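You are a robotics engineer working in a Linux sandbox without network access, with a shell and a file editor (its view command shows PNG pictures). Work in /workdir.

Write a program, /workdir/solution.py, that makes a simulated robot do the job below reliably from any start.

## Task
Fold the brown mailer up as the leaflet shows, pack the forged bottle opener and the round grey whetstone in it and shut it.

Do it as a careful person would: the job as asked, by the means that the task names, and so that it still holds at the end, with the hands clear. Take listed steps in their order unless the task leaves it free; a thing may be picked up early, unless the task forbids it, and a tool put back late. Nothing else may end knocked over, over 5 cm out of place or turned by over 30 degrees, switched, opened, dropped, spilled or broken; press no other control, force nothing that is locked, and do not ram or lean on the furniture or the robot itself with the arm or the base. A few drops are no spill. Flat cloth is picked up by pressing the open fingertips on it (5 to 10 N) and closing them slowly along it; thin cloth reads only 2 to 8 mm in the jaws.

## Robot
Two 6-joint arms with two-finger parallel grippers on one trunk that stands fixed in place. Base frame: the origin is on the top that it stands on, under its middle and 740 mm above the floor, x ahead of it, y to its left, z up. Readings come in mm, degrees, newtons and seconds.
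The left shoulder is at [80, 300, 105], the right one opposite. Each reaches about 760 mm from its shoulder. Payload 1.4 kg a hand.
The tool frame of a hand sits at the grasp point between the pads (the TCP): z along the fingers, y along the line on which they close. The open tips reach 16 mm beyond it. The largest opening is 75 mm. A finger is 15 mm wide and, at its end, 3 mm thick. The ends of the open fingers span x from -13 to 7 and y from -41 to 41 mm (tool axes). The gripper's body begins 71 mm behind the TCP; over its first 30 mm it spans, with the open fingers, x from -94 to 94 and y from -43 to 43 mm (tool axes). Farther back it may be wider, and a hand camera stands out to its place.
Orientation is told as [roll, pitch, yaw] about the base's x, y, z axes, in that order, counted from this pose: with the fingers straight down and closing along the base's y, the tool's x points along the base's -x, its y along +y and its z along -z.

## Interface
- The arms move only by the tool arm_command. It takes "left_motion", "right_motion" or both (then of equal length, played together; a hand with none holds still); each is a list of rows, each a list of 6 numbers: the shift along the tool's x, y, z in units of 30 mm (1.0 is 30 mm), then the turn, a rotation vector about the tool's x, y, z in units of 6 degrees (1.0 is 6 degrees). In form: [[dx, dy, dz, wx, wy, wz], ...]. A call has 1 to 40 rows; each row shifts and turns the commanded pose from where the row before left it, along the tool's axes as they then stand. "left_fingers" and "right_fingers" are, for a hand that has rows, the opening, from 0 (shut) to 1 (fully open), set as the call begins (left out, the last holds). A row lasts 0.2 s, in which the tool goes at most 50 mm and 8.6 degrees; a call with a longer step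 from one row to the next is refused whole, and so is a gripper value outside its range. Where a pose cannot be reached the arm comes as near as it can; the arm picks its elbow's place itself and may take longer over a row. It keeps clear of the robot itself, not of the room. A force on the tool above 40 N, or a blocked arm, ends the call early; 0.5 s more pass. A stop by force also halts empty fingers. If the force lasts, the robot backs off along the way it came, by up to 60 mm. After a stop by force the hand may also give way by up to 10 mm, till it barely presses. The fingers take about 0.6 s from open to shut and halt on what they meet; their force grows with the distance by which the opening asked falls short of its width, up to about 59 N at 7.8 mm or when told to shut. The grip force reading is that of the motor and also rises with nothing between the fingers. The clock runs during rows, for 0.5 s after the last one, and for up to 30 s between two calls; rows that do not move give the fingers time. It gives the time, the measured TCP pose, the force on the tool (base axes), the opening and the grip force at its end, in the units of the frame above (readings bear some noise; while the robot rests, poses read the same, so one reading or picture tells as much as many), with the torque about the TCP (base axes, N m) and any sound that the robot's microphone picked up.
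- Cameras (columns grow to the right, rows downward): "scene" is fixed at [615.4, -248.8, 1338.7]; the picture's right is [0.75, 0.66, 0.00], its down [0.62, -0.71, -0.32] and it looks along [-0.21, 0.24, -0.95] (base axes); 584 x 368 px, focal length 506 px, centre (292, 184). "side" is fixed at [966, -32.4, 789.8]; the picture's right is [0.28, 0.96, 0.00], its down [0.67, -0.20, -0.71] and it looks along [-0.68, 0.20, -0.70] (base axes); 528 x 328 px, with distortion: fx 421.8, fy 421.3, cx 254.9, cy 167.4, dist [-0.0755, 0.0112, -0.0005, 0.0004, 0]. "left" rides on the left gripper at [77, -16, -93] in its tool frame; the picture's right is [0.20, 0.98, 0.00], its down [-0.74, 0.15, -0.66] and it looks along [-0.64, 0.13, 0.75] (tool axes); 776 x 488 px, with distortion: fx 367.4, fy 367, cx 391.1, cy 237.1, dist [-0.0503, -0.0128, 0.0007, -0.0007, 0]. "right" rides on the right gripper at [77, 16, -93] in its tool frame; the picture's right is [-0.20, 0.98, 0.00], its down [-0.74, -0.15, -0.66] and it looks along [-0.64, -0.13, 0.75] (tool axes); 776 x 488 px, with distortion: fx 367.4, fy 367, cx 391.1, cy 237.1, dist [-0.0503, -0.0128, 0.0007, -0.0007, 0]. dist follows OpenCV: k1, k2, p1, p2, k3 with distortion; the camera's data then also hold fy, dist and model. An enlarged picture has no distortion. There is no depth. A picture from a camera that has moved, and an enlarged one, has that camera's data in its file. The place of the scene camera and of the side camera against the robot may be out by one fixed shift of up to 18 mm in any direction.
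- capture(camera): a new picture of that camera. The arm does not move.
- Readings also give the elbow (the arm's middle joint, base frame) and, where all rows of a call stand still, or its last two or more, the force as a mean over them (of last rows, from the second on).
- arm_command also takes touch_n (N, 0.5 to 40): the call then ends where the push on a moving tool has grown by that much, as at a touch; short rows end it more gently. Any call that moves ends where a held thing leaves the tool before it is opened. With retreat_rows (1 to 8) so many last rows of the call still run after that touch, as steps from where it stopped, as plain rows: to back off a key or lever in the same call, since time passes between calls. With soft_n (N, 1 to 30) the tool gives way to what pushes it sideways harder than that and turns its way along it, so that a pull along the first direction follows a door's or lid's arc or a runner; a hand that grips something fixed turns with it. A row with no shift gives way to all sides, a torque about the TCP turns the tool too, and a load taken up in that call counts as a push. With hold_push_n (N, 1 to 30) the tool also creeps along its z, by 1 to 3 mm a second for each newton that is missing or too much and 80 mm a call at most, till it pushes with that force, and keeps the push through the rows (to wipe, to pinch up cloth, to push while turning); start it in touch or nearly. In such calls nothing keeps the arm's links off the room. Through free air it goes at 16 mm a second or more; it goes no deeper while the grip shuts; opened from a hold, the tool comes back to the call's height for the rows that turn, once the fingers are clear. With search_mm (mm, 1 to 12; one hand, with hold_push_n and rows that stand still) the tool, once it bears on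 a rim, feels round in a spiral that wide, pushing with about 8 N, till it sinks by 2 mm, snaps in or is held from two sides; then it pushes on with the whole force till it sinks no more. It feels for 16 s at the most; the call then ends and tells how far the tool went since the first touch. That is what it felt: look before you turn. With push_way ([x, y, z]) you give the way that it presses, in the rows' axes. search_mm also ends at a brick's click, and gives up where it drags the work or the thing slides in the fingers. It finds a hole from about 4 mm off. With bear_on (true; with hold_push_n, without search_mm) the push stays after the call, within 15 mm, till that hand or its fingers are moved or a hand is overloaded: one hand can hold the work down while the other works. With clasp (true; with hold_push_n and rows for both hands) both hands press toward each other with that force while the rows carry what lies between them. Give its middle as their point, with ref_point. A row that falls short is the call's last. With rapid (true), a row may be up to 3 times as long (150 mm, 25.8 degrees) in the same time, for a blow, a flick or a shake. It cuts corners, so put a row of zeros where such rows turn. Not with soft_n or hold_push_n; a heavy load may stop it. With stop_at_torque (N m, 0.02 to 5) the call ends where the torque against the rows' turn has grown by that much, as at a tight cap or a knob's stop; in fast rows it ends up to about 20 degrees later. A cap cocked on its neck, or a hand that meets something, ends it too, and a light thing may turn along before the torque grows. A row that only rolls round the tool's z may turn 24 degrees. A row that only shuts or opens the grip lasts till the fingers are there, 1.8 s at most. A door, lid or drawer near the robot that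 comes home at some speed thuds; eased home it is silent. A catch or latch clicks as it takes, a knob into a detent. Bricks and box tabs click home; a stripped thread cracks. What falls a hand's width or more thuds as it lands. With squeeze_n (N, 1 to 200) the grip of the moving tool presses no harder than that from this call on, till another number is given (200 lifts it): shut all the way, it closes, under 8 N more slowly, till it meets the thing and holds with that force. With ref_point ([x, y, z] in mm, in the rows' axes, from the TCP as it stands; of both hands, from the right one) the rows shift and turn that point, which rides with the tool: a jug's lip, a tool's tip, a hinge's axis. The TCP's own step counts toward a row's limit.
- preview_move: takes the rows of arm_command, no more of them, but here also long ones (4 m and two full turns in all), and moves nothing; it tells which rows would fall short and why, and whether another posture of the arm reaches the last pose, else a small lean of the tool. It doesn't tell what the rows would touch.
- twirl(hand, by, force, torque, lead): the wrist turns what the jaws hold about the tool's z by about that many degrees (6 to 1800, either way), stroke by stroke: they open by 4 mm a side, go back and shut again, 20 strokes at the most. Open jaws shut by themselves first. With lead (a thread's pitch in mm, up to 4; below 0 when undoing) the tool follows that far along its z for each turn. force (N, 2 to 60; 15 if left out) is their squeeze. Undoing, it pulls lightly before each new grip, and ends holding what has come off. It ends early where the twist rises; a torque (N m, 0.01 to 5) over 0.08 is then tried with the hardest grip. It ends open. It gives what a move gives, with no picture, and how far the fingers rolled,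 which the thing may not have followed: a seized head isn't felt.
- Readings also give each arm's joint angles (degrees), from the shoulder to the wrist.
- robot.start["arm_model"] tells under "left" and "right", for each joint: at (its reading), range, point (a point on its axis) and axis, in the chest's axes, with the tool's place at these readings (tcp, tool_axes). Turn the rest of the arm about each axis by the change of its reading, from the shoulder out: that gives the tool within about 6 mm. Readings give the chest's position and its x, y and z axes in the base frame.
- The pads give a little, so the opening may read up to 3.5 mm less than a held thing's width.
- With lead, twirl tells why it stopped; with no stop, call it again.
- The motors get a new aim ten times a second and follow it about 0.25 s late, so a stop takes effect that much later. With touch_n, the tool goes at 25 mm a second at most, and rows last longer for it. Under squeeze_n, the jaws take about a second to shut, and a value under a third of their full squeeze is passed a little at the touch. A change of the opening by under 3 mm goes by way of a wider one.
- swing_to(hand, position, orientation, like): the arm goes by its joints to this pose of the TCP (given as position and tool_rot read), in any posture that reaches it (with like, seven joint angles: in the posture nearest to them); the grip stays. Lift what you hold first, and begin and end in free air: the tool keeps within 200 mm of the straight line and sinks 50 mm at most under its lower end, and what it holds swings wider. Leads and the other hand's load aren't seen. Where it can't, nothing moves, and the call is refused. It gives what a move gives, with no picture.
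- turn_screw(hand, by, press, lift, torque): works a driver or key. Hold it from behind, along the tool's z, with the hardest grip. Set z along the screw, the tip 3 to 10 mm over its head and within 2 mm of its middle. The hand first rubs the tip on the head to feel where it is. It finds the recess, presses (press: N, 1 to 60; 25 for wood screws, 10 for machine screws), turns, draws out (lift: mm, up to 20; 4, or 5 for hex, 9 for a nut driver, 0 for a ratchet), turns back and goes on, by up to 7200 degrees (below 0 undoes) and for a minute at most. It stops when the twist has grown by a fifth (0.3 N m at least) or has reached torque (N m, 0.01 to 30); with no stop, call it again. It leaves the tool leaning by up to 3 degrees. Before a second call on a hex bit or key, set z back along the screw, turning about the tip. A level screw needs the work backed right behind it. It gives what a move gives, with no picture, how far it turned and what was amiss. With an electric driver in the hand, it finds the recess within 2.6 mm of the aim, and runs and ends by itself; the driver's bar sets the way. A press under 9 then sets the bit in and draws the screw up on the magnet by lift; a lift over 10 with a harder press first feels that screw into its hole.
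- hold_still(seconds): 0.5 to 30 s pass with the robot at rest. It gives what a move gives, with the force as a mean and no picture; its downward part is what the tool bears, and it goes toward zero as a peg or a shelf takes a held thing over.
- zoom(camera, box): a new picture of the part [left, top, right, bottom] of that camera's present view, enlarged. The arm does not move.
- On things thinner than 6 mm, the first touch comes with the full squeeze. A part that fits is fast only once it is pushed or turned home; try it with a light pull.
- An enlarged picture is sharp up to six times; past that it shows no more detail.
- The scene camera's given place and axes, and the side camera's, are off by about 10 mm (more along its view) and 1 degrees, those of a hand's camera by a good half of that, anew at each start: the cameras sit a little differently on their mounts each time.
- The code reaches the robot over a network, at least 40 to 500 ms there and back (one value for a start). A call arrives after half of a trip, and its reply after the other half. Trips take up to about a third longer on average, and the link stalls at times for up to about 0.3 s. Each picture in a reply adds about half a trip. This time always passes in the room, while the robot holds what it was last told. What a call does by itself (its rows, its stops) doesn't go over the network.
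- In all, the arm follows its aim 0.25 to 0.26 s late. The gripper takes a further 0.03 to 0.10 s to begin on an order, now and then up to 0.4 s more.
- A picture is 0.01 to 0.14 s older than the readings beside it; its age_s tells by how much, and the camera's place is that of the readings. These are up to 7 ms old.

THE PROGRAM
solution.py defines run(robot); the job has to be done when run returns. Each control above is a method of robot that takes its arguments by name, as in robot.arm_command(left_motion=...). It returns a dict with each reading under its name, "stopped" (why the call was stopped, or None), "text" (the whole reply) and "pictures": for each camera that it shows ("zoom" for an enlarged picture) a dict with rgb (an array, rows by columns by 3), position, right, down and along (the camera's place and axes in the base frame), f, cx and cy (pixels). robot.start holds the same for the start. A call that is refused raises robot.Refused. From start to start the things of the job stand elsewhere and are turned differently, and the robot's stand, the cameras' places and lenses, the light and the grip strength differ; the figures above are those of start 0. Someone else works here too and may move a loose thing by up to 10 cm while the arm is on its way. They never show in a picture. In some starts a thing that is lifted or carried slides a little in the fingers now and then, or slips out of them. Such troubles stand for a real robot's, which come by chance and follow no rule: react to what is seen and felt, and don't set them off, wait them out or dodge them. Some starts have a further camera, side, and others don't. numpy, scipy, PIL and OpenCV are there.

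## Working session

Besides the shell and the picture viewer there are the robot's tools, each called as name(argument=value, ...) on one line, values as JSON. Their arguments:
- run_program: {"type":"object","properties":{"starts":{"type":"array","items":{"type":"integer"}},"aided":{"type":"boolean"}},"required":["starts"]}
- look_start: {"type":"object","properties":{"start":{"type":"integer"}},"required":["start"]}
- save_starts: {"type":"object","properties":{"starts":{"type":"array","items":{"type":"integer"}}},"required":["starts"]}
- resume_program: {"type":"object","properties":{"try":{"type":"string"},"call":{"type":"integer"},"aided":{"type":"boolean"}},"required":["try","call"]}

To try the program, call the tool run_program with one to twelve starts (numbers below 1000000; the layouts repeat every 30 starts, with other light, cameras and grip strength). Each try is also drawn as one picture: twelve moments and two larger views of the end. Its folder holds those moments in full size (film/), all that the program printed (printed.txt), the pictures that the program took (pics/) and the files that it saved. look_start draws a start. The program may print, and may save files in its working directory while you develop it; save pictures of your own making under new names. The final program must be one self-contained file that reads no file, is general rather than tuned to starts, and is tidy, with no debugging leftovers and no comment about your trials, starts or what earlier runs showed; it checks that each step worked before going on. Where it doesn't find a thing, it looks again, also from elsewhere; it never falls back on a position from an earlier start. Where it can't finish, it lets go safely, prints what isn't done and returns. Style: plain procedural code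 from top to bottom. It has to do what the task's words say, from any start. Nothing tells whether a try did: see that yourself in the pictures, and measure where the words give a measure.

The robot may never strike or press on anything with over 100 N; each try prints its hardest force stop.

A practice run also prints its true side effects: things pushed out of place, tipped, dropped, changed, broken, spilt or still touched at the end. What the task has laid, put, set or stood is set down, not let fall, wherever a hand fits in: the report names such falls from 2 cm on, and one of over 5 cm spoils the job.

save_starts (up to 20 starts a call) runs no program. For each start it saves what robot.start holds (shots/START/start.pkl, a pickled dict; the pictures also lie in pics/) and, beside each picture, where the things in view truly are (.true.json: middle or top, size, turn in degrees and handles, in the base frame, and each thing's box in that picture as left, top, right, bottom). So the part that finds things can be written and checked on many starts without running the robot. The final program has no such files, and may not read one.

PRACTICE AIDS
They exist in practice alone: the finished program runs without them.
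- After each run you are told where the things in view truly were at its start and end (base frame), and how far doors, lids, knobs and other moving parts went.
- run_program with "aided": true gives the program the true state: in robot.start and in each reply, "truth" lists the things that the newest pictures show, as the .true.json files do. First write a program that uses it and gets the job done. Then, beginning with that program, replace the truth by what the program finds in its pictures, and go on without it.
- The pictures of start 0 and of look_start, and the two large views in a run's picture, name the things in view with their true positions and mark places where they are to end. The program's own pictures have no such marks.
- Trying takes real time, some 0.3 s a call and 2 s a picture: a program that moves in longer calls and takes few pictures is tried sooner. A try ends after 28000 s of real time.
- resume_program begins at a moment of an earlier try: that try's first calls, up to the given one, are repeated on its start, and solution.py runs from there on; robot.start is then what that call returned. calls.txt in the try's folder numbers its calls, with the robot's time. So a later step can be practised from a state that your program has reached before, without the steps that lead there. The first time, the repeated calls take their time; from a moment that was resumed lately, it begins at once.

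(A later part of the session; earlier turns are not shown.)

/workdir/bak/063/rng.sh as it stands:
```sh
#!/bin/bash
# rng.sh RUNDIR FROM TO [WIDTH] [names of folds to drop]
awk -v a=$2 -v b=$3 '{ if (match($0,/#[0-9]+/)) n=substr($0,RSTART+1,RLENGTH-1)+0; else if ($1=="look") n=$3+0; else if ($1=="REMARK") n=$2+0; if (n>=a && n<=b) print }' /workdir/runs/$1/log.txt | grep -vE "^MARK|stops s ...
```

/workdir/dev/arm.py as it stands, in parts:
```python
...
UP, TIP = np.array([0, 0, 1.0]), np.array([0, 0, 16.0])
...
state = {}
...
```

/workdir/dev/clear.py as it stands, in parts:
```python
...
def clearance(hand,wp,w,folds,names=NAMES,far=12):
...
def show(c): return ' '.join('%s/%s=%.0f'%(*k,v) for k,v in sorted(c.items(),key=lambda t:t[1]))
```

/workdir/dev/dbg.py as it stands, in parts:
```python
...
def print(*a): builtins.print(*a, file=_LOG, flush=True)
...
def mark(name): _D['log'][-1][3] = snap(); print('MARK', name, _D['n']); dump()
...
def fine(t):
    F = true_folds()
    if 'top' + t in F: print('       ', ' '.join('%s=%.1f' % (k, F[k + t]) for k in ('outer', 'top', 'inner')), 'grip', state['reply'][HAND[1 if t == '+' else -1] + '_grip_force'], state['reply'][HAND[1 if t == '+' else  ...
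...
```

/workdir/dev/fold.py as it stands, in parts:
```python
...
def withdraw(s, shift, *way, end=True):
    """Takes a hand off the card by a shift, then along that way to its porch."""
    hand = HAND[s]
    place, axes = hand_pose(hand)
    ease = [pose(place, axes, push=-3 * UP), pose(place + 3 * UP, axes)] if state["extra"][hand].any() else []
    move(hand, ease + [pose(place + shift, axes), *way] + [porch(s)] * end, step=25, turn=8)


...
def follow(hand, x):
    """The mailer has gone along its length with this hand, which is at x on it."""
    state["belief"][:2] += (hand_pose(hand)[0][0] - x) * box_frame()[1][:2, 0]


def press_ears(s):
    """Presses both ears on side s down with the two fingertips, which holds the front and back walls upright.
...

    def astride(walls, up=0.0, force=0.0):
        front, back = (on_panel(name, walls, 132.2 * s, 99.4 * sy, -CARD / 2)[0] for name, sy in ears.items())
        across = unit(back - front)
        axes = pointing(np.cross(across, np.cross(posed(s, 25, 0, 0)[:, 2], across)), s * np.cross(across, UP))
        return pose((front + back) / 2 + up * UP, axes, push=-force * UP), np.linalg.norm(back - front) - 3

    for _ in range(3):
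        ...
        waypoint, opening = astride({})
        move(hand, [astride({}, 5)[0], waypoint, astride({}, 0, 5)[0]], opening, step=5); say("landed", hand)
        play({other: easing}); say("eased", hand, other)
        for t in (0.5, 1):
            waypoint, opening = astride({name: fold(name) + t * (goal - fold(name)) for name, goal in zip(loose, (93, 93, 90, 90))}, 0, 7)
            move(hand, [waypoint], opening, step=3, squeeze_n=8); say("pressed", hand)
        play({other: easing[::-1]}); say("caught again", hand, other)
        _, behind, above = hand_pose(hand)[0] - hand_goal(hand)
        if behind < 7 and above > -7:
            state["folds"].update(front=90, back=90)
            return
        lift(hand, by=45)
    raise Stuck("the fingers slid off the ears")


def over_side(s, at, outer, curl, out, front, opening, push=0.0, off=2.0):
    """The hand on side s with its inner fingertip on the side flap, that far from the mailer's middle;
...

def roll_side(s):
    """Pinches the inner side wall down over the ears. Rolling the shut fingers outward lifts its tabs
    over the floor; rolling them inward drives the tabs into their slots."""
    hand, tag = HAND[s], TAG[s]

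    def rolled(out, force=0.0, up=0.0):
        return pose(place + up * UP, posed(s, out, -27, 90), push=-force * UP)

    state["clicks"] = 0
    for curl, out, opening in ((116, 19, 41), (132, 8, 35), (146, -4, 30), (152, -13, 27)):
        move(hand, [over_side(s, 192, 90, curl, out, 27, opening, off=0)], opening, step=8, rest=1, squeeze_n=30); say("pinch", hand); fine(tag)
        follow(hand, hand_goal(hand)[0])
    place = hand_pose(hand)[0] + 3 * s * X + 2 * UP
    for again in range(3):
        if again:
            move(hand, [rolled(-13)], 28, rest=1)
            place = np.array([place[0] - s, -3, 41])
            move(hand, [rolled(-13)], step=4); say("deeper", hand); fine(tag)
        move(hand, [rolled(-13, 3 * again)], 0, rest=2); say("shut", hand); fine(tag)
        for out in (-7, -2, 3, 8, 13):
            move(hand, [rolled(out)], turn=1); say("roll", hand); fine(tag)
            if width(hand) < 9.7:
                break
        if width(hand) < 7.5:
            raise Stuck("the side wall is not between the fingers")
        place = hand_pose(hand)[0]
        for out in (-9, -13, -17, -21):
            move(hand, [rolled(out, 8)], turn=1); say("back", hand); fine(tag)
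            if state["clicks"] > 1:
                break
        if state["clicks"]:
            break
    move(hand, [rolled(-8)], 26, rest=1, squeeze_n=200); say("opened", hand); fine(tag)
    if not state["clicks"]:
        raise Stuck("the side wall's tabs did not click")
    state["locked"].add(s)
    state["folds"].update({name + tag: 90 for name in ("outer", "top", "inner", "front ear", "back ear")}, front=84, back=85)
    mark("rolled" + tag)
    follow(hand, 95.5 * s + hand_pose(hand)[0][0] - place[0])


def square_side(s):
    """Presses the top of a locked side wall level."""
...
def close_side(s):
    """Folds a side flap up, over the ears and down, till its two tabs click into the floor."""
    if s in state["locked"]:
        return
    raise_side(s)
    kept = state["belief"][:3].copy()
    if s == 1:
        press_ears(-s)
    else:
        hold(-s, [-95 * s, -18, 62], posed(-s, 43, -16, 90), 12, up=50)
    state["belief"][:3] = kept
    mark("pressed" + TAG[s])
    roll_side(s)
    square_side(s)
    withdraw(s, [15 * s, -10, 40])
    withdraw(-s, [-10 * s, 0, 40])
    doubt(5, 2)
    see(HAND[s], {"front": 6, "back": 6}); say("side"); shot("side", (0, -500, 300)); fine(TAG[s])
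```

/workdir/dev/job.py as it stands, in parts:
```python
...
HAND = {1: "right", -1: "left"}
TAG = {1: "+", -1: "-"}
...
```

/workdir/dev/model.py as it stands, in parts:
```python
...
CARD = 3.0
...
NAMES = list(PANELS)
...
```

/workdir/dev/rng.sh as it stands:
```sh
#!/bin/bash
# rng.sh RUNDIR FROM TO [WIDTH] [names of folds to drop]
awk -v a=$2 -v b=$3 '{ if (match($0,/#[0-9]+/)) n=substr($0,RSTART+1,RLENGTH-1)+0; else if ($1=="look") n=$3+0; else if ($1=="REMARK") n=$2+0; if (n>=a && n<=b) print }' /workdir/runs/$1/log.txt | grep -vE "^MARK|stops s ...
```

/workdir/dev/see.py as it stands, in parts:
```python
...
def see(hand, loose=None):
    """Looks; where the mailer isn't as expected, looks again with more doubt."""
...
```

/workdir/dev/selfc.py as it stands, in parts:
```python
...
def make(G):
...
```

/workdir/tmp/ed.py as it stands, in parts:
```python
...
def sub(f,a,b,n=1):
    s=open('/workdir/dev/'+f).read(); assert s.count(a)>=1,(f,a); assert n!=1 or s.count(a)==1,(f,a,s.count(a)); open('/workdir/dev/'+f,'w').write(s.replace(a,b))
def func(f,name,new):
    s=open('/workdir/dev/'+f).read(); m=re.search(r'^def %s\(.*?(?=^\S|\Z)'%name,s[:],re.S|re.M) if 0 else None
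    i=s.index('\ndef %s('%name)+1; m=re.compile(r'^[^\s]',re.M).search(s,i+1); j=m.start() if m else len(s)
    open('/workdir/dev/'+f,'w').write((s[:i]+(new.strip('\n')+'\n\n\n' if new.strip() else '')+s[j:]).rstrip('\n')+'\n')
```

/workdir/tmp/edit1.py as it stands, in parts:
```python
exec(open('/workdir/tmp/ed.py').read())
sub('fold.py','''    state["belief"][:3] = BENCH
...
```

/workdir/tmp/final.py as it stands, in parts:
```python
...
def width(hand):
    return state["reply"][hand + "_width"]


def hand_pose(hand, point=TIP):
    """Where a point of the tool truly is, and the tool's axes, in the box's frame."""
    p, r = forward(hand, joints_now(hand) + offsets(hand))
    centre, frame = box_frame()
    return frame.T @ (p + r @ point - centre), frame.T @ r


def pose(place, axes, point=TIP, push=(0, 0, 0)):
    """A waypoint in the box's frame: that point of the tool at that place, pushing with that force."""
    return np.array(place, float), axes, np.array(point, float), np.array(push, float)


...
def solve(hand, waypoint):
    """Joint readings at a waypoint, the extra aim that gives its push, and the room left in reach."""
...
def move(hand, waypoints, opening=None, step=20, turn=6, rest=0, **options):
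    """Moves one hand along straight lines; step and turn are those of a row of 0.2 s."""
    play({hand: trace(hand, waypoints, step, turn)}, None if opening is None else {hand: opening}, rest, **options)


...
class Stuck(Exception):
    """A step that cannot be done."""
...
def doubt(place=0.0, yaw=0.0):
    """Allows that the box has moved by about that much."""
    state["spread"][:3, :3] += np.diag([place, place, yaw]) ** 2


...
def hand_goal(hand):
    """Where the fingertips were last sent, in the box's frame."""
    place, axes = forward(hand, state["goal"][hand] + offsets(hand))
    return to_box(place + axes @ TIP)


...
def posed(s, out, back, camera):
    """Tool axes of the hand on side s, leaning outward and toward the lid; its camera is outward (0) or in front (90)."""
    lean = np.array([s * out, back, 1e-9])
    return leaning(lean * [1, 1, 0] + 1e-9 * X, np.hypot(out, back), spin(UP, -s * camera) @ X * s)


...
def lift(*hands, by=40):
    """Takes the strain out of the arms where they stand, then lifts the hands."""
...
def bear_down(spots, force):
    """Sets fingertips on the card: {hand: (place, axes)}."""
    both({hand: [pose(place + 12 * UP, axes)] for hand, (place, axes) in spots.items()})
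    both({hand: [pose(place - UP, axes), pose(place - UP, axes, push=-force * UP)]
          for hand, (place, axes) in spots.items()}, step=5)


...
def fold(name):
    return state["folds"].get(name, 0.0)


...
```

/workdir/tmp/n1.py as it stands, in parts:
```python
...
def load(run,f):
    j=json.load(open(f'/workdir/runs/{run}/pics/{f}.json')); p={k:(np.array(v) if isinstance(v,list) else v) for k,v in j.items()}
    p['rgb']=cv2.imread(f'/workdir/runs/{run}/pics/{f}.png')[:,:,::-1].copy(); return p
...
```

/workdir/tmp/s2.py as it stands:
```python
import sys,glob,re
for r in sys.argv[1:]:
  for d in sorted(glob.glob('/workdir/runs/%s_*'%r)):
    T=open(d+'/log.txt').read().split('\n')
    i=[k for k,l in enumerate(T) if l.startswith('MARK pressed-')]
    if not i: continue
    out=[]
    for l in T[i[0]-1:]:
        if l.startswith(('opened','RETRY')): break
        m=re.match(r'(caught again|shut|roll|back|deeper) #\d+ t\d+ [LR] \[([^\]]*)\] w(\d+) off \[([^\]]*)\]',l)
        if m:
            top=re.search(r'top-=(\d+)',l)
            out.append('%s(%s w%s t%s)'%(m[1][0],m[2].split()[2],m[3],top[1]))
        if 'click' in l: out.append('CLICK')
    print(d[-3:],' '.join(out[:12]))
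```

```bash
cd /workdir; cat > tmp/m4.py <<'E'
import sys,pickle,numpy as np
sys.path.insert(0,'/workdir/dev'); import selfc
exec(open('/workdir/dev/clear.py').read())
def say(*a): pass
shot=fine=mark=say
exec(open('/workdir/dev/fold.py').read())
M=selfc.make(globals())
L=pickle.load(open(f'/workdir/runs/070_start132/log.pkl','rb'))
S=[l for l in L if l[0]==218][0][3]; state.update(S); print(state['belief'][:3])
F={'front':82,'back':82,'front ear-':78,'back ear-':76,'outer+':90,'top+':70,'inner+':110,'front ear+':90,'back ear+':90}
qr=state['goal']['right']
for x in (-128,-140):
  for out,back,cam in ((12,0,45),(18,0,45),(25,0,45),(12,0,0),(20,0,0),(25,0,90),(18,-8,45),(25,0,0)):
    wp=pose([x,0,3],posed(-1,out,back,cam)); q,e,room=solve('left',wp)
    print(x,out,back,cam,'%.0f'%M(q,qr)[0],M(q,qr)[1],'%.0f'%room,show(clearance('left',wp,0,F,[n for n in NAMES if n not in('outer-','top-','inner-')],far=22)))
print(hand_pose('left'))
E
python3 tmp/m4.py | sed 's/f[-+]1\/table=[0-9]*//g'
```

```text
[252.2  45.4 -89.6]
-128 12 0 45 33 right fore/left fore 40 f-1/back ear-=0 f+1/wing-=0 rail/lid=0 rail/wing-=0 motor/wing-=0 f+1/lid=0 f+1/back ear-=1   f-1/lid=3 f-1/wing-=4 f+1/back=13 f-1/front ear-=17 f-1/back=17 motor/lid=21 f+1/front ear-=22
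-128 18 0 45 44 right fore/left fore 43 f+1/wing-=0 rail/wing-=0 motor/wing-=0 f-1/back ear-=1   rail/lid=3 f-1/wing-=4 f+1/back ear-=7 f-1/lid=8 f+1/lid=8 f-1/front ear-=19 f+1/back=19 f-1/back=21
-128 25 0 45 45 left cam/left link1 40 f+1/wing-=0 rail/wing-=0   f-1/wing-=4 motor/wing-=5 f-1/back ear-=6 rail/lid=13 f+1/back ear-=14 f-1/lid=16 f+1/lid=18 f-1/front ear-=20
-128 12 0 0 7 right fore/left fore 40 f+1/back ear-=0 f-1/front ear-=0   f+1/front ear-=10 f-1/back ear-=11 rail/wing-=21
-128 20 0 0 24 right fore/left fore 37   f-1/front ear-=2 f+1/back ear-=2 f-1/back ear-=12 f+1/front ear-=12
-128 25 0 90 65 left stalk/left link1 40 rail/wing-=0   f-1/wing-=11 motor/wing-=12 f-1/back ear-=20 f-1/front ear-=21
-128 18 -8 45 29 right wmotor/left fore 36 f+1/wing-=0 rail/wing-=0   f-1/back ear-=2 f+1/back ear-=8 motor/wing-=13 rail/lid=14 f-1/front ear-=17 f-1/wing-=17 f+1/lid=17 f-1/lid=19 f+1/front ear-=22
-128 25 0 0 34 right wmotor/left fore 35   f+1/back ear-=5 f-1/front ear-=6 f-1/back ear-=13 f+1/front ear-=13
-140 12 0 45 40 right fore/left fore 40 f+1/wing-=0 rail/wing-=0 motor/wing-=0   f-1/wing-=3 rail/lid=4 f-1/back ear-=4 f-1/lid=9 f+1/lid=10 f+1/back ear-=12 f+1/back=20 f-1/back=20
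-140 18 0 45 45 left cam/left link1 42 f+1/wing-=0 rail/wing-=0   motor/wing-=3 f-1/wing-=4 f-1/back ear-=10 rail/lid=11 f-1/lid=16 f+1/back ear-=18 f+1/lid=19
-140 25 0 45 42 left cam/left link1 39 f+1/wing-=0 rail/wing-=0   f-1/wing-=4 motor/wing-=14 f-1/back ear-=18 rail/lid=22
-140 12 0 0 14 right fore/left fore 40   f+1/back ear-=3 f-1/front ear-=4 f+1/front ear-=13 f-1/back ear-=13
-140 20 0 0 34 right wmotor/left fore 37   f+1/back ear-=10 f-1/front ear-=12 f-1/back ear-=16 f+1/front ear-=17
-140 25 0 90 59 left stalk/left link1 40   rail/wing-=3 f-1/wing-=21
-140 18 -8 45 33 left cam/left link1 35 f+1/wing-=0 rail/wing-=0   f-1/back ear-=12 motor/wing-=16 f-1/wing-=17 f+1/back ear-=20
-140 25 0 0 45 right wmotor/left fore 35   f+1/back ear-=15 f-1/front ear-=16 f-1/back ear-=20 f+1/front ear-=20
(array([-96.4,  -2.3,  40. ]), array([[-0.9,  0. ,  0.4],
       [ 0. ,  1. , -0. ],
       [-0.4, -0. , -0.9]]))
```

```bash
cd /workdir; cat > tmp/edit2.py <<'E'
exec(open('/workdir/tmp/ed.py').read())
sub('fold.py','''    def astride(walls, up=0.0, force=0.0):''','''    def astride(walls, up=0.0, force=0.0):''')
sub('fold.py','''        return pose((front + back) / 2 + up * UP, axes, push=-force * UP), np.linalg.norm(back - front) - 3
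''','''        lead = 2.5 * Y if walls else -3 * s * X
        return pose((front + back) / 2 + up * UP + lead, axes, push=-force * UP), np.linalg.norm(back - front) - 3
''')
sub('fold.py','''        if behind < 7 and above > -7:''','''        if abs(behind + 2.5) < 7 and above > -5:''')
func('fold.py','roll_side','''def roll_side(s):
    """Pinches the inner side wall down over the ears. Rolling the shut fingers outward lifts its tabs
    over the floor; rolling them inward drives the tabs into their slots."""
    hand, tag = HAND[s], TAG[s]

    def rolled(out, force=0.0, outward=0.0):
        return pose(place + outward * s * X, posed(s, out, -27, 90), push=-force * UP)

    for curl, out, opening in ((116, 19, 41), (132, 8, 35), (146, -4, 30), (152, -13, 27)):
        move(hand, [over_side(s, 192, 90, curl, out, 27, opening, off=0)], opening, step=8, rest=1, squeeze_n=30); say("pinch", hand); fine(tag)
        follow(hand, hand_goal(hand)[0])
    place = hand_pose(hand)[0] + 3 * s * X + 2 * UP
    move(hand, [rolled(-13)], 0, rest=2); say("shut", hand); fine(tag)
    for again in range(3):
        if again == 1 and s == 1:
            hold_flap(-s)
        for out in (-7, -2, 3, 8, 13):
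            move(hand, [rolled(out)], turn=1); say("roll", hand); fine(tag)
            if width(hand) < 9.7:
                break
        if width(hand) < 7.5:
            raise Stuck("the side wall is not between the fingers")
        place = hand_pose(hand)[0]
        for out, outward in ((-9, 0), (-13, 0), (-17, 3), (-21, 6)):
            move(hand, [rolled(out, 8, outward)], turn=1); say("back", hand); fine(tag)
            if state["clicks"] > 1:
                break
        if state["clicks"]:
            break
        move(hand, [rolled(-9)], turn=2)
    move(hand, [rolled(-8)], 26, rest=1, squeeze_n=200); say("opened", hand); fine(tag)
    follow(hand, 95.5 * s + hand_pose(hand)[0][0] - place[0])


def hold_flap(s):
    """The hand on side s lets go of the ears and presses the flat side flap on the table."""
    hand, place, axes = HAND[s], np.array([142.0 * s, 0, CARD]), posed(s, 25, 0, 0)
    lift(hand, by=30)
    move(hand, [pose(place + 65 * UP, axes)], 0)
    bear_down({hand: (place, axes)}, 16); say("flap held", hand, HAND[-s])
''')
sub('fold.py','''    mark("pressed" + TAG[s])
    roll_side(s)
    square_side(s)
''','''    state["clicks"] = 0
    mark("pressed" + TAG[s])
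    roll_side(s)
    square_side(s)
    if not state["clicks"]:
        raise Stuck("the side wall's tabs did not click")
    state["locked"].add(s)
    state["folds"].update({name + TAG[s]: 90 for name in ("outer", "top", "inner", "front ear", "back ear")}, front=84, back=85)
''')
E
python3 tmp/edit2.py; cat tmp/ed.py; cat > dev/e37.py <<'E'
def trial():
    s=1; state['clicks']=0
    try:
        if _D['n'] < 205:
            kept = state["belief"][:3].copy(); press_ears(-s); state["belief"][:3] = kept
        roll_side(s); square_side(s); print('clicks',state['clicks']); withdraw(s, [15 * s, -10, 40]); withdraw(-s, [-10 * s, 0, 40]); doubt(5, 2); see(HAND[s], {"front": 6, "back": 6}); say("side"); fine('+')
    except Stuck as t: print('Trouble',t)
E
grep MARK runs/070_start132/log.txt | head -12; python3 dev/build.py e37 070_start132:pressed+ 2>&1 | tail -3;  grep -n "MARK pressed+" runs/070_start132/log.txt
```

```text
import re
def sub(f,a,b,n=1):
    s=open('/workdir/dev/'+f).read(); assert s.count(a)>=1,(f,a); assert n!=1 or s.count(a)==1,(f,a,s.count(a)); open('/workdir/dev/'+f,'w').write(s.replace(a,b))
def func(f,name,new):
    s=open('/workdir/dev/'+f).read(); m=re.search(r'^def %s\(.*?(?=^\S|\Z)'%name,s[:],re.S|re.M) if 0 else None
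    i=s.index('\ndef %s('%name)+1; m=re.compile(r'^[^\s]',re.M).search(s,i+1); j=m.start() if m else len(s)
    open('/workdir/dev/'+f,'w').write((s[:i]+(new.strip('\n')+'\n\n\n' if new.strip() else '')+s[j:]).rstrip('\n')+'\n')
MARK s1 16
MARK s2 31
MARK s3 31
MARK s4 85
MARK s5 109
MARK s6 152
MARK s7 167
MARK s8 182
MARK over+ 200
MARK pressed+ 209
MARK over+ 266
MARK pressed+ 275
134:MARK pressed+ 209
207:MARK pressed+ 275
278:MARK pressed+ 340
311:MARK pressed+ 384
```

```bash
cd /workdir; python3 dev/build.py e37 070_start132:209; python3 -m py_compile solution.py
```

```text
070_start132 call 209 arm_command
```

resume_program(try="070_start132", call=209, aided=true)

```text
start 132: the program ran to its end; ended at 464 s after 21 calls; force stops 0; side effects: none; picture: runs/071_start132/film.png
truly, at the start (base frame, mm): brown mailer middle [401.0, 96.0, 2.0], turned 72.0 degrees; forged bottle opener middle [184.0, -88.0, 9.0], turned 12.0 degrees; brown mailer inside top [398.0, 97.0, 3.0], turned 72.0 degrees; round grey whetstone middle [621.0, 354.0, 9.0], turned -30.0 degrees; leaflet middle [366.0, 520.0, 133.0], turned 26.0 degrees; brown mailer left inner wall middle [341.0, -88.0, 2.0], turned to 0.0 degrees (shut 90.0, open 0.0); brown mailer left wall top middle [351.0, -57.0, 2.0], turned to 0.0 degrees (shut 90.0, open 0.0); brown mailer left front ear middle [441.0, -42.0, 2.0], turned to -0.0 degrees (shut 90.0, open 0.0); brown mailer left outer wall middle [361.0, -26.0, 2.0], turned to -0.0 degrees (shut 90.0, open 0.0); brown mailer left back ear middle [288.0, 9.0, 2.0], turned to 0.0 degrees (shut 90.0, open 0.0); brown mailer front wall middle [479.0, 70.0, 2.0], turned to -0.0 degrees (shut 90.0, open 0.0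); brown mailer left lid wing middle [213.0, 44.0, 2.0], turned to 0.0 degrees (shut 90.0, open 0.0); brown mailer right lid wing middle [281.0, 250.0, 2.0], turned to 0.0 degrees (shut 90.0, open 0.0); brown mailer back wall middle [324.0, 122.0, 2.0], turned to -0.0 degrees (shut 90.0, open 0.0)
truly, at the end (base frame, mm): brown mailer middle [254.0, 49.0, 2.0], turned -90.0 degrees; forged bottle opener middle [504.0, 362.0, 9.0], turned 10.0 degrees; brown mailer inside top [258.0, 49.0, 3.0], turned -90.0 degrees; round grey whetstone middle [621.0, 354.0, 9.0], turned -30.0 degrees; brown mailer left inner wall middle [255.0, 242.0, 11.0], turned to 1.0 degrees (shut 90.0, open 0.0); brown mailer right lid wing middle [305.0, -60.0, 112.0], turned to -1.4 degrees (shut 90.0, open 0.0); brown mailer right wall top middle [253.0, -46.0, 61.0], turned to 81.1 degrees (shut 90.0, open 0.0); brown mailer left wall top middle [255.0, 210.0, 7.0], turned to 1.0 degrees (shut 90.0, open 0.0); brown mailer left lid wing middle [306.0, 157.0, 112.0], turned to 0.4 degrees (shut 90.0, open 0.0); brown mailer right outer wall middle [253.0, -49.0, 31.0], turned to 89.6 degrees (shut 90.0, open 0.0); brown mailer right front ear middle [220.0, -46.0, 32.0], turned to 89.4 degrees (shut 90.0, open 0.0); brown mailer right inner wall middle [253.0, -42.0, 33.0], turned to 98.1 degrees (shut 90.0, open 0.0); brown mailer left front ear middle [221.0, 147.0, 32.0], turned to 83.7 degrees (shut 90.0, open 0.0); brown mailer left outer wall middle [255.0, 177.0, 4.0], turned to 5.1 degrees (shut 90.0, open 0.0); brown mailer right back ear middle [282.0, -46.0, 29.0], turned to 89.5 degrees (shut 90.0, open 0.0); brown mailer left back ear middle [284.0, 149.0, 29.0], turned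 to 77.2 degrees (shut 90.0, open 0.0)
truly, parts that move: brown mailer left inner wall turns from 90 (shut) to 0 (open) degrees: 0 at the start, 0 to 2.1 on the way, 1 at the end; brown mailer left wall top turns from 90 (shut) to 0 (open) degrees: 0 at the start, 0 to 3.6 on the way, 1 at the end; brown mailer left front ear turns from 90 (shut) to 0 (open) degrees: -0 at the start, -3.1 to 148.3 on the way, 83.7 at the end; brown mailer left outer wall turns from 90 (shut) to 0 (open) degrees: -0 at the start, -0.1 to 17.9 on the way, 5.1 at the end; brown mailer left back ear turns from 90 (shut) to 0 (open) degrees: 0 at the start, -0.1 to 137.6 on the way, 77.2 at the end; brown mailer front wall turns from 90 (shut) to 0 (open) degrees: -0 at the start, -0 to 136.1 on the way, 82.9 at the end; brown mailer left lid wing turns from 90 (shut) to 0 (open) degrees: 0 at the start, -0.1 to 0.5 on the way, 0.4 at the end; brown mailer right lid wing turns from 90 (shut) to 0 (open) degrees: 0 at the start, -3 to 0.4 on the way, -1.4 at the end
```

```bash
cd /workdir; dev/rng.sh 071_start132 200 260 210 "outer-|inner-|top-"
```

```text
pinch #210 R [80 1 51] w39 off [-6 4 4] | [254 45 -89] fe-=93 be-=85 inner+=44 be+=89 top+=74 outer+=85 fe+=88
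pinch #211 R [85 0 47] w35 off [-4 5 3] | [254 45 -90] fe-=94 be-=85 inner+=51 be+=89 top+=79 outer+=87 fe+=89
pinch #212 R [91 -1 45] w30 off [0 4 3] | [254 46 -90] fe-=95 be-=86 inner+=57 be+=89 top+=86 outer+=89 fe+=91
pinch #213 R [94 -3 45] w26 off [3 3 2] | [254 46 -90] fe-=95 be-=86 inner+=68 be+=90 top+=87 outer+=90 fe+=92
shut #214 R [94 0 53] w12 off [0 2 6] | [255 48 -90] 4.0 2 fe-=100 be-=90 inner+=112 be+=90 top+=68 outer+=90 fe+=90
roll #215 R [94 1 52] w10 off [0 3 5] | [255 48 -90] 4.0 1 fe-=100 be-=90 inner+=120 be+=90 top+=60 outer+=90 fe+=90
back #216 R [94 -2 46] w11 off [0 -3 -6] | [255 48 -90] fe-=99 be-=89 inner+=116 be+=90 top+=64 outer+=90 fe+=90
back #217 R [94 -3 46] w12 off [0 -4 -6] | [254 49 -90] fe-=100 be-=90 inner+=111 be+=90 top+=69 outer+=90 fe+=90
back #218 R [93 -5 46] w14 off [-4 -6 -6] | [253 50 -91] fe-=101 be-=90 inner+=104 be+=90 top+=76 outer+=90 fe+=90
 REMARK 219 ['heard: click, click']
back #219 R [93 -6 46] w14 off [-7 -7 -6] | [253 50 -91] fe-=102 be-=91 inner+=101 be+=90 top+=80 outer+=90 fe+=90
opened #220 R [94 2 53] w26 off [0 1 1] | [254 50 -91] fe-=101 be-=90 inner+=101 be+=90 top+=79 outer+=90 fe+=89
home #223 R [94 -8 66] w0 off [0 -3 4] | [254 50 -91] fe-=101 be-=90 inner+=101 be+=90 top+=79 outer+=90 fe+=89
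home #226 R [93 -8 66] w0 off [1 -3 4] | [254 50 -91] fe-=101 be-=90 inner+=98 be+=90 top+=82 outer+=90 fe+=90
clicks 2
 look right 230 520 0.66 [255.3 46.8 -91.2] front=84(0) back=90(0)
side #230 | [254 49 -90] fe-=84 be-=77 inner+=98 be+=90 top+=81 outer+=90 fe+=89
```

```bash
cd /workdir; sed -i 's/((-9, 0), (-13, 0), (-17, 3), (-21, 6)):/((-9, 0), (-13, 0), (-17, 3), (-21, 6))[:4 if again else 2]:/' solution.py; grep -c "4 if again" solution.py
```

```text
1
```

resume_program(try="070_start132", call=209, aided=true)

```text
start 132: the program ran to its end; ended at 489 s after 36 calls; force stops 0; side effects: none; picture: runs/072_start132/film.png
truly, at the start (base frame, mm): brown mailer middle [401.0, 96.0, 2.0], turned 72.0 degrees; forged bottle opener middle [184.0, -88.0, 9.0], turned 12.0 degrees; brown mailer inside top [398.0, 97.0, 3.0], turned 72.0 degrees; round grey whetstone middle [621.0, 354.0, 9.0], turned -30.0 degrees; leaflet middle [366.0, 520.0, 133.0], turned 26.0 degrees; brown mailer left inner wall middle [341.0, -88.0, 2.0], turned to 0.0 degrees (shut 90.0, open 0.0); brown mailer left wall top middle [351.0, -57.0, 2.0], turned to 0.0 degrees (shut 90.0, open 0.0); brown mailer left front ear middle [441.0, -42.0, 2.0], turned to -0.0 degrees (shut 90.0, open 0.0); brown mailer left outer wall middle [361.0, -26.0, 2.0], turned to -0.0 degrees (shut 90.0, open 0.0); brown mailer left back ear middle [288.0, 9.0, 2.0], turned to 0.0 degrees (shut 90.0, open 0.0); brown mailer front wall middle [479.0, 70.0, 2.0], turned to -0.0 degrees (shut 90.0, open 0.0); brown mailer left lid wing middle [213.0, 44.0, 2.0], turned to 0.0 degrees (shut 90.0, open 0.0); brown mailer right lid wing middle [281.0, 250.0, 2.0],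 turned to 0.0 degrees (shut 90.0, open 0.0); brown mailer back wall middle [324.0, 122.0, 2.0], turned to -0.0 degrees (shut 90.0, open 0.0)
truly, at the end (base frame, mm): brown mailer middle [256.0, 52.0, 2.0], turned -90.0 degrees; forged bottle opener middle [504.0, 362.0, 9.0], turned 10.0 degrees; brown mailer inside top [260.0, 52.0, 3.0], turned -90.0 degrees; round grey whetstone middle [621.0, 354.0, 9.0], turned -30.0 degrees; brown mailer right wall top middle [257.0, -82.0, 52.0], turned to 39.7 degrees (shut 90.0, open 0.0); brown mailer right inner wall middle [257.0, -54.0, 63.0], turned to 72.0 degrees (shut 90.0, open 0.0); brown mailer left inner wall middle [255.0, 245.0, 8.0], turned to 1.0 degrees (shut 90.0, open 0.0); brown mailer right outer wall middle [257.0, -64.0, 25.0], turned to 52.0 degrees (shut 90.0, open 0.0); brown mailer right lid wing middle [329.0, -56.0, 110.0], turned to -1.3 degrees (shut 90.0, open 0.0); brown mailer left wall top middle [255.0, 213.0, 5.0], turned to 1.0 degrees (shut 90.0, open 0.0); brown mailer right front ear middle [222.0, -47.0, 33.0], turned to 79.5 degrees (shut 90.0, open 0.0); brown mailer right back ear middle [291.0, -46.0, 33.0], turned to 79.8 degrees (shut 90.0, open 0.0); brown mailer left lid wing middle [328.0, 161.0, 110.0], turned to 0.4 degrees (shut 90.0, open 0.0); brown mailer left front ear middle [221.0, 150.0, 33.0], turned to 83.5 degrees (shut 90.0, open 0.0); brown mailer left outer wall middle [255.0, 180.0, 3.0], turned to 3.2 degrees (shut 90.0, open 0.0); brown mailer left back ear middle [291.0, 153.0, 33.0], turned to 77.1 degrees (shut 90.0, open 0.0)
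truly, parts that move: brown mailer left inner wall turns from 90 (shut) to 0 (open) degrees: 0 at the start, 0 to 1.1 on the way, 1 at the end; brown mailer left wall top turns from 90 (shut) to 0 (open) degrees: 0 at the start, 0 to 1.1 on the way, 1 at the end; brown mailer left front ear turns from 90 (shut) to 0 (open) degrees: -0 at the start, -0 to 107 on the way, 83.5 at the end; brown mailer left outer wall turns from 90 (shut) to 0 (open) degrees: -0 at the start, -0.1 to 6.3 on the way, 3.2 at the end; brown mailer left back ear turns from 90 (shut) to 0 (open) degrees: 0 at the start, 0 to 94.6 on the way, 77.1 at the end; brown mailer front wall turns from 90 (shut) to 0 (open) degrees: -0 at the start, -0 to 82.5 on the way, 81 at the end; brown mailer left lid wing turns from 90 (shut) to 0 (open) degrees: 0 at the start, 0 to 0.4 on the way, 0.4 at the end; brown mailer right lid wing turns from 90 (shut) to 0 (open) degrees: 0 at the start, -1.4 to 0 on the way, -1.3 at the end
```

```bash
cd /workdir; dev/rng.sh 072_start132 214 260 210 "outer-|inner-|top-"
```

```text
shut #214 R [95 -1 51] w12 off [1 2 5] | [254 48 -90] 4.0 1 fe-=100 be-=89 inner+=112 be+=90 top+=67 outer+=90 fe+=90
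roll #215 R [94 1 52] w9 off [0 4 6] | [255 48 -90] 4.0 2 fe-=101 be-=90 inner+=120 be+=90 top+=60 outer+=90 fe+=90
back #216 R [94 -1 47] w11 off [0 -2 -4] | [255 49 -90] 3.0 1 fe-=100 be-=90 inner+=116 be+=90 top+=64 outer+=90 fe+=90
back #217 R [91 -2 47] w12 off [-3 -3 -5] | [255 52 -90] fe-=105 be-=93 inner+=114 be+=90 top+=66 outer+=90 fe+=90
flap held #222 L [-144 -2 2] w0 off [-2 -2 0] R [89 3 55] w10 off [-5 2 4] | [256 52 -90] 6.0 3 fe-=84 be-=77 front=82 inner+=120 be+=90 top+=59 outer+=90 fe+=90
roll #223 R [88 3 57] w8 off [-6 2 5] | [257 53 -90] 7.0 3 fe-=84 be-=77 front=82 inner+=120 be+=90 top+=59 outer+=90 fe+=90
back #224 R [88 1 53] w10 off [0 -2 -4] | [257 52 -90] 6.0 2 fe-=84 be-=77 front=82 inner+=116 be+=90 top+=63 outer+=90 fe+=90
back #225 R [89 1 52] w12 off [1 -2 -5] | [256 52 -90] 5.0 2 fe-=84 be-=77 front=82 inner+=109 be+=90 top+=71 outer+=90 fe+=90
back #226 R [89 1 53] w13 off [-2 -3 -4] | [256 52 -90] 6.0 3 fe-=84 be-=77 front=82 inner+=105 be+=90 top+=75 outer+=90 fe+=90
back #227 R [90 1 53] w14 off [-5 -3 -4] | [256 52 -90] 6.0 3 fe-=84 be-=77 front=82 inner+=102 be+=90 top+=79 outer+=90 fe+=90
roll #229 R [87 3 62] w8 off [-2 0 4] | [256 53 -90] 10.0 5 fe-=84 be-=77 front=82 inner+=120 be+=90 top+=59 outer+=90 fe+=90
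back #230 R [87 1 56] w10 off [1 -2 -5] | [256 53 -90] 8.0 4 fe-=84 be-=77 front=82 inner+=116 be+=90 top+=63 outer+=90 fe+=90
back #231 R [87 1 57] w11 off [1 -2 -5] | [256 53 -90] 8.0 4 fe-=84 be-=77 front=82 inner+=110 be+=90 top+=70 outer+=90 fe+=90
back #232 R [88 1 58] w12 off [-2 -3 -4] | [256 53 -90] 9.0 4 fe-=84 be-=77 front=82 inner+=105 be+=90 top+=75 outer+=90 fe+=90
back #233 R [88 0 57] w14 off [-4 -3 -4] | [256 53 -90] 9.0 4 fe-=84 be-=77 front=82 inner+=101 be+=90 top+=79 outer+=90 fe+=90
opened #235 R [88 3 63] w26 off [2 0 2] | [256 52 -90] fe-=84 be-=77 front=82 inner+=78 be+=88 top+=48 outer+=83 fe+=88
home #238 R [84 -7 66] w0 off [-10 -2 4] | [256 52 -90] fe-=84 be-=77 front=81 inner+=79 be+=105 top+=37 outer+=62 fe+=103
home #241 R [76 -7 65] w0 off [-16 -2 3] | [256 52 -90] fe-=84 be-=77 front=82 inner+=81 be+=112 top+=35 outer+=67 fe+=111
clicks 0
 look right 245 457 0.59 [257.3 51.8 -90.1] front=82(0) back=80(0)
side #245 | [256 52 -90] fe-=84 be-=77 inner+=72 be+=80 top+=40 outer+=52 fe+=80
```

```bash
cd /workdir; cat > tmp/m5.py <<'E'
import sys,pickle,numpy as np
sys.path.insert(0,'/workdir/dev'); import selfc
exec(open('/workdir/dev/clear.py').read())
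def say(*a): pass
shot=fine=mark=say
exec(open('/workdir/dev/fold.py').read())
M=selfc.make(globals())
for run,n,s in (('070_start132',218,1),('072_start132',226,1),('070_start125',276,-1)):
  L=pickle.load(open(f'/workdir/runs/{run}/log.pkl','rb'))
  S=[l for l in L if l[0]==n][0][3]; state.update(S); print(run,state['belief'][:3])
  t=TAG[s]; F={'front':85,'back':88,'front ear'+TAG[-s]:88,'back ear'+TAG[-s]:88,'outer'+t:90,'top'+t:70,'inner'+t:110,'front ear'+t:90,'back ear'+t:90}
  for out,o in ((-13,0),(-17,3),(-21,6),(-25,8),(-29,10)):
    wp=pose([(95+o)*s,-2,50],posed(s,out,-27,90),push=-8*UP); q,e,room=solve(HAND[s],wp)
    qq=(state['goal']['left'],q+e) if s==1 else (q+e,state['goal']['right'])
    print(out,'%.0f'%M(*qq)[0],M(*qq)[1],'%.0f'%room,q.round(),show(clearance(HAND[s],wp,13,F,['front','back','lid','wing+','wing-'],far=15)))
E
python3 tmp/m5.py; python3 tmp/s2.py 070
```

```text
070_start132 [252.2  45.4 -89.6]
-13 26 right wmotor/left wmotor 27 [ 65.  14. 103.  61. 121.  61.] rail/lid=12
-17 21 right fore/left wmotor 22 [ 66.  17. 100.  66. 123.  63.] rail/lid=10 f+1/lid=13
-21 19 right fore/left wmotor 18 [ 67.  20.  97.  70. 124.  65.] rail/lid=9 f+1/lid=12
-25 23 right fore/left wmotor 13 [ 67.  24.  93.  75. 126.  67.] rail/lid=8 f+1/lid=11
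-29 19 right wmotor/left railA 8 [ 68.  27.  90.  80. 127.  69.] rail/lid=7 f+1/lid=10
072_start132 [252.2  46.6 -89.6]
-13 55 right fore/left fore 26 [ 65.  14. 103.  61. 121.  61.] rail/lid=12
-17 44 right fore/left fore 22 [ 66.  17. 100.  66. 123.  63.] rail/lid=10 f+1/lid=13
-21 37 right fore/left fore 17 [ 67.  21.  97.  70. 124.  65.] rail/lid=9 f+1/lid=12
-25 36 right fore/left fore 13 [ 67.  24.  93.  75. 126.  67.] rail/lid=8 f+1/lid=11
-29 26 right wmotor/left railA 8 [ 68.  28.  89.  80. 127.  69.] rail/lid=7 f+1/lid=10
070_start125 [250.3 -39.7 -91.4]
-13 36 right railA/left wmotor 25 [ 61.  12. 106.  64. 119.  58.] rail/lid=12
-17 24 right railA/left wmotor 22 [ 61.  15. 103.  68. 121.  60.] rail/lid=10 f-1/lid=13
-21 16 right railA/left wmotor 18 [ 62.  19.  99.  72. 123.  62.] rail/lid=9 f-1/lid=12
-25 18 right railA/left wmotor 14 [ 63.  22.  96.  77. 125.  64.] rail/lid=8 f-1/lid=11
-29 23 right fore/left fore 10 [ 63.  26.  93.  81. 126.  67.] rail/lid=7 f-1/lid=10
120 s(47 w17 t75) r(47 w10 t61) r(47 w9 t60) b(43 w11 t72) CLICK b(43 w13 t80)
121 s(54 w17 t72) r(52 w11 t67) r(51 w9 t61) b(48 w12 t74) CLICK b(47 w14 t82)
123 s(51 w18 t79) r(52 w10 t62) r(51 w9 t60) b(48 w11 t70) b(47 w13 t79) CLICK b(46 w14 t81)
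125 s(53 w17 t82) r(49 w10 t68) r(48 w9 t62) b(45 w11 t74) CLICK b(45 w12 t81)
128 s(51 w19 t86) r(52 w11 t66) r(51 w9 t60) b(48 w11 t72) CLICK b(47 w13 t81)
130 s(51 w18 t77) r(50 w10 t63) r(48 w9 t60) b(45 w11 t72) CLICK b(45 w13 t81)
133 s(52 w19 t87) r(52 w11 t68) r(52 w9 t62) b(48 w11 t75) CLICK b(47 w13 t82)
138 s(42 w20 t85) r(41 w11 t64) r(42 w9 t60) b(40 w12 t72) CLICK b(39 w14 t80)
t69 s(53 w17 t73) r(52 w11 t61) r(50 w9 t60) b(48 w12 t74) CLICK b(47 w14 t80)
t97 s(55 w13 t69) r(53 w10 t60) r(52 w9 t60) b(48 w12 t74) CLICK b(47 w14 t80)
```

```bash
cd /workdir; cat > tmp/edit3.py <<'E'
exec(open('/workdir/tmp/ed.py').read())
sub('fold.py','''            move(hand, [rolled(out)], turn=1); say("roll", hand); fine(tag)''','''            move(hand, [rolled(out, 8 * bool(again))], turn=1); say("roll", hand); fine(tag)''')
sub('fold.py','''        place = hand_pose(hand)[0]
        for out, outward in ((-9, 0), (-13, 0), (-17, 3), (-21, 6)):''','''        place = place if again else hand_pose(hand)[0]
        for out, outward in ((-9, 0), (-13, 0), (-17, 3), (-21, 6), (-25, 8), (-29, 10)):''')
sub('fold.py','''        move(hand, [rolled(-9)], turn=2)
''','''        move(hand, [rolled(-9, 8)], turn=2)
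''')
E
python3 tmp/edit3.py; python3 dev/build.py e37 070_start132:209; sed -i 's/(-25, 8), (-29, 10)):/(-25, 8), (-29, 10))[:6 if again else 2]:/' solution.py; grep -c "6 if again" solution.py
```

```text
070_start132 call 209 arm_command
1
```

resume_program(try="070_start132", call=209, aided=true)

```text
start 132: the program ran to its end; ended at 479 s after 30 calls; force stops 0; side effects: none; picture: runs/073_start132/film.png
truly, at the start (base frame, mm): brown mailer middle [401.0, 96.0, 2.0], turned 72.0 degrees; forged bottle opener middle [184.0, -88.0, 9.0], turned 12.0 degrees; brown mailer inside top [398.0, 97.0, 3.0], turned 72.0 degrees; round grey whetstone middle [621.0, 354.0, 9.0], turned -30.0 degrees; leaflet middle [366.0, 520.0, 133.0], turned 26.0 degrees; brown mailer left inner wall middle [341.0, -88.0, 2.0], turned to 0.0 degrees (shut 90.0, open 0.0); brown mailer left wall top middle [351.0, -57.0, 2.0], turned to 0.0 degrees (shut 90.0, open 0.0); brown mailer left front ear middle [441.0, -42.0, 2.0], turned to -0.0 degrees (shut 90.0, open 0.0); brown mailer left outer wall middle [361.0, -26.0, 2.0], turned to -0.0 degrees (shut 90.0, open 0.0); brown mailer left back ear middle [288.0, 9.0, 2.0], turned to 0.0 degrees (shut 90.0, open 0.0); brown mailer front wall middle [479.0, 70.0, 2.0], turned to -0.0 degrees (shut 90.0, open 0.0); brown mailer left lid wing middle [213.0, 44.0, 2.0], turned to 0.0 degrees (shut 90.0, open 0.0); brown mailer right lid wing middle [281.0, 250.0, 2.0], turned to 0.0 degrees (shut 90.0, open 0.0); brown mailer back wall middle [324.0, 122.0, 2.0], turned to -0.0 degrees (shut 90.0, open 0.0)
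truly, at the end (base frame, mm): brown mailer middle [254.0, 50.0, 2.0], turned -90.0 degrees; forged bottle opener middle [504.0, 362.0, 9.0], turned 10.0 degrees; brown mailer inside top [258.0, 50.0, 3.0], turned -90.0 degrees; round grey whetstone middle [621.0, 354.0, 9.0], turned -30.0 degrees; brown mailer right lid wing middle [307.0, -59.0, 112.0], turned to -1.4 degrees (shut 90.0, open 0.0); brown mailer left inner wall middle [255.0, 243.0, 8.0], turned to 1.0 degrees (shut 90.0, open 0.0); brown mailer right wall top middle [254.0, -45.0, 61.0], turned to 80.2 degrees (shut 90.0, open 0.0); brown mailer left lid wing middle [307.0, 158.0, 112.0], turned to 0.4 degrees (shut 90.0, open 0.0); brown mailer left wall top middle [255.0, 211.0, 5.0], turned to 1.0 degrees (shut 90.0, open 0.0); brown mailer right outer wall middle [254.0, -49.0, 31.0], turned to 89.6 degrees (shut 90.0, open 0.0); brown mailer right front ear middle [220.0, -45.0, 32.0], turned to 89.4 degrees (shut 90.0, open 0.0); brown mailer right inner wall middle [254.0, -41.0, 33.0], turned to 99.0 degrees (shut 90.0, open 0.0); brown mailer left front ear middle [221.0, 148.0, 32.0], turned to 83.5 degrees (shut 90.0, open 0.0); brown mailer right back ear middle [283.0, -45.0, 29.0], turned to 89.5 degrees (shut 90.0, open 0.0); brown mailer left outer wall middle [255.0, 178.0, 3.0], turned to 3.1 degrees (shut 90.0, open 0.0); brown mailer left back ear middle [284.0, 150.0, 29.0], turned to 77.1 degrees (shut 90.0, open 0.0)
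truly, parts that move: brown mailer left inner wall turns from 90 (shut) to 0 (open) degrees: 0 at the start, 0 to 1.1 on the way, 1 at the end; brown mailer left wall top turns from 90 (shut) to 0 (open) degrees: 0 at the start, 0 to 1.1 on the way, 1 at the end; brown mailer left front ear turns from 90 (shut) to 0 (open) degrees: -0 at the start, -0 to 101.2 on the way, 83.5 at the end; brown mailer left outer wall turns from 90 (shut) to 0 (open) degrees: -0 at the start, -0.1 to 5 on the way, 3.1 at the end; brown mailer left back ear turns from 90 (shut) to 0 (open) degrees: 0 at the start, 0 to 90.8 on the way, 77.1 at the end; brown mailer front wall turns from 90 (shut) to 0 (open) degrees: -0 at the start, -0 to 82.7 on the way, 82.7 at the end; brown mailer left lid wing turns from 90 (shut) to 0 (open) degrees: 0 at the start, 0 to 0.4 on the way, 0.4 at the end; brown mailer right lid wing turns from 90 (shut) to 0 (open) degrees: 0 at the start, -1.4 to 0 on the way, -1.4 at the end
```

```bash
cd /workdir; dev/rng.sh 073_start132 214 260 210 "outer-|inner-|top-"
```

```text
shut #214 R [95 -1 50] w12 off [1 2 5] | [254 48 -90] 4.0 1 fe-=100 be-=90 inner+=112 be+=90 top+=68 outer+=90 fe+=90
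roll #215 R [94 1 51] w10 off [0 3 5] | [255 48 -90] 4.0 1 fe-=101 be-=90 inner+=120 be+=90 top+=60 outer+=90 fe+=90
back #216 R [94 -2 46] w11 off [0 -2 -5] | [255 49 -90] fe-=100 be-=90 inner+=115 be+=90 top+=65 outer+=90 fe+=90
back #217 R [94 -3 45] w12 off [0 -3 -6] | [254 50 -90] fe-=101 be-=91 inner+=111 be+=90 top+=69 outer+=90 fe+=90
flap held #222 L [-145 -2 2] w0 off [-3 -2 0] R [93 -2 46] w11 off [-1 -3 -5] | [254 50 -90] fe-=84 be-=77 front=82 inner+=119 be+=90 top+=60 outer+=90 fe+=90
roll #223 R [93 -1 46] w10 off [-1 -2 -5] | [254 50 -90] fe-=84 be-=77 front=82 inner+=120 be+=90 top+=60 outer+=90 fe+=90
roll #224 R [93 -1 45] w9 off [-1 -2 -6] | [254 50 -90] fe-=84 be-=77 front=82 inner+=120 be+=90 top+=59 outer+=90 fe+=90
back #225 R [93 -2 45] w11 off [-1 -3 -6] | [254 50 -90] fe-=84 be-=77 front=82 inner+=111 be+=90 top+=68 outer+=90 fe+=90
back #226 R [93 -3 45] w12 off [-1 -3 -6] | [254 50 -90] fe-=84 be-=77 front=82 inner+=106 be+=90 top+=75 outer+=90 fe+=90
back #227 R [94 -3 45] w14 off [-3 -4 -6] | [254 50 -90] fe-=84 be-=77 front=82 inner+=103 be+=90 top+=78 outer+=90 fe+=90
 REMARK 228 ['heard: click, click']
back #228 R [94 -3 46] w15 off [-6 -4 -5] | [254 50 -90] 3.0 1 fe-=84 be-=77 front=82 inner+=101 be+=90 top+=79 outer+=90 fe+=90
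opened #229 R [95 1 51] w26 off [0 0 0] | [254 50 -90] fe-=84 be-=77 front=82 inner+=101 be+=90 top+=78 outer+=90 fe+=89
home #232 R [94 -8 66] w0 off [0 -3 4] | [254 50 -90] fe-=84 be-=77 front=82 inner+=101 be+=90 top+=78 outer+=90 fe+=90
home #235 R [91 -8 66] w0 off [0 -3 4] | [254 50 -90] fe-=84 be-=77 front=83 inner+=99 be+=90 top+=81 outer+=90 fe+=90
clicks 2
 look right 239 533 0.67 [255.4 47.7 -91.1] front=84(0) back=89(0)
side #239 | [254 50 -90] fe-=84 be-=77 inner+=99 be+=90 top+=80 outer+=90 fe+=89
```

```bash
cd /workdir; for d in runs/070_* runs/068_*; do r=$(basename $d); echo -n "$r: "; grep -E "^side " $d/log.txt | grep -oE " (top[-+])=[0-9]+" | tr '\n' ' '; grep -E "^DONE (lock the left|set the tray|shut)" $d/log.txt | grep -oE "top[-+]=[0-9]+" | tr '\n' ' '; echo; done
```

```text
070_start120:  top+=94  top-=1  top+=93  top-=93 top+=93 top-=93 top+=93 top-=93 top+=93 top-=92 
070_start121:  top+=94  top-=1  top+=93  top-=86 top+=93 top-=86 top+=93 top-=86 top+=92 top-=93 
070_start123:  top+=87  top-=1  top+=86  top-=93 top+=86 top-=93 top+=86 top-=93 top+=86 top-=92 
070_start125:  top-=1  top+=91  top-=93  top+=91 top-=93 top+=91 top-=93 top+=91 top-=93 top+=90 
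070_start128:  top-=1  top+=93  top-=93  top+=92 top-=93 top+=92 top-=93 top+=92 top-=93 top+=92 
070_start130:  top-=1  top+=87  top-=93  top+=87 top-=93 top+=87 top-=93 top+=87 top-=94 top+=87 
070_start132: 
070_start133:  top+=89  top-=1  top+=89  top-=93 top+=89 top-=93 top+=89 top-=93 top+=89 top-=92 
070_start136: 
070_start138:  top-=1  top+=92  top-=93  top+=91 top-=93 top+=91 top-=93 top+=91 top-=93 top+=91 
070_start69:  top+=92  top-=1  top+=91  top-=93 top+=91 top-=93 top+=91 top-=93 top+=91 top-=92 
070_start97:  top-=1  top+=94  top-=93  top+=94 top-=93 top+=94 top-=93 top+=94 top-=93 top+=94 
068_start101:  top-=1  top+=86  top-=94  top+=85 top-=94 top+=85 top-=94 top+=85 top-=93 top+=85 
068_start104:  top+=91  top-=1  top+=92  top-=93 top+=92 top-=93 top+=92 top-=93 top+=91 top-=93 
068_start107:  top-=1  top+=93  top-=93  top+=93 top-=93 top+=93 top-=93 top+=93 top-=92 top+=92 
068_start112:  top+=85  top-=1  top+=85  top-=89 top+=85 top-=89 top+=85 top-=89 top+=84 top-=88 
068_start115: 
068_start119:  top+=92  top-=1  top+=92  top-=93 top+=92 top-=93 top+=92 top-=93 top+=92 top-=93 
068_start94: 
068_start96: 
068_start97:  top-=1  top+=91  top-=93  top+=92 top-=93 top+=92 top-=93 top+=92 
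068_start99:  top+=86  top-=1  top+=86  top-=93 top+=86 top-=93 top+=86 top-=93 top+=86 top-=93 
```

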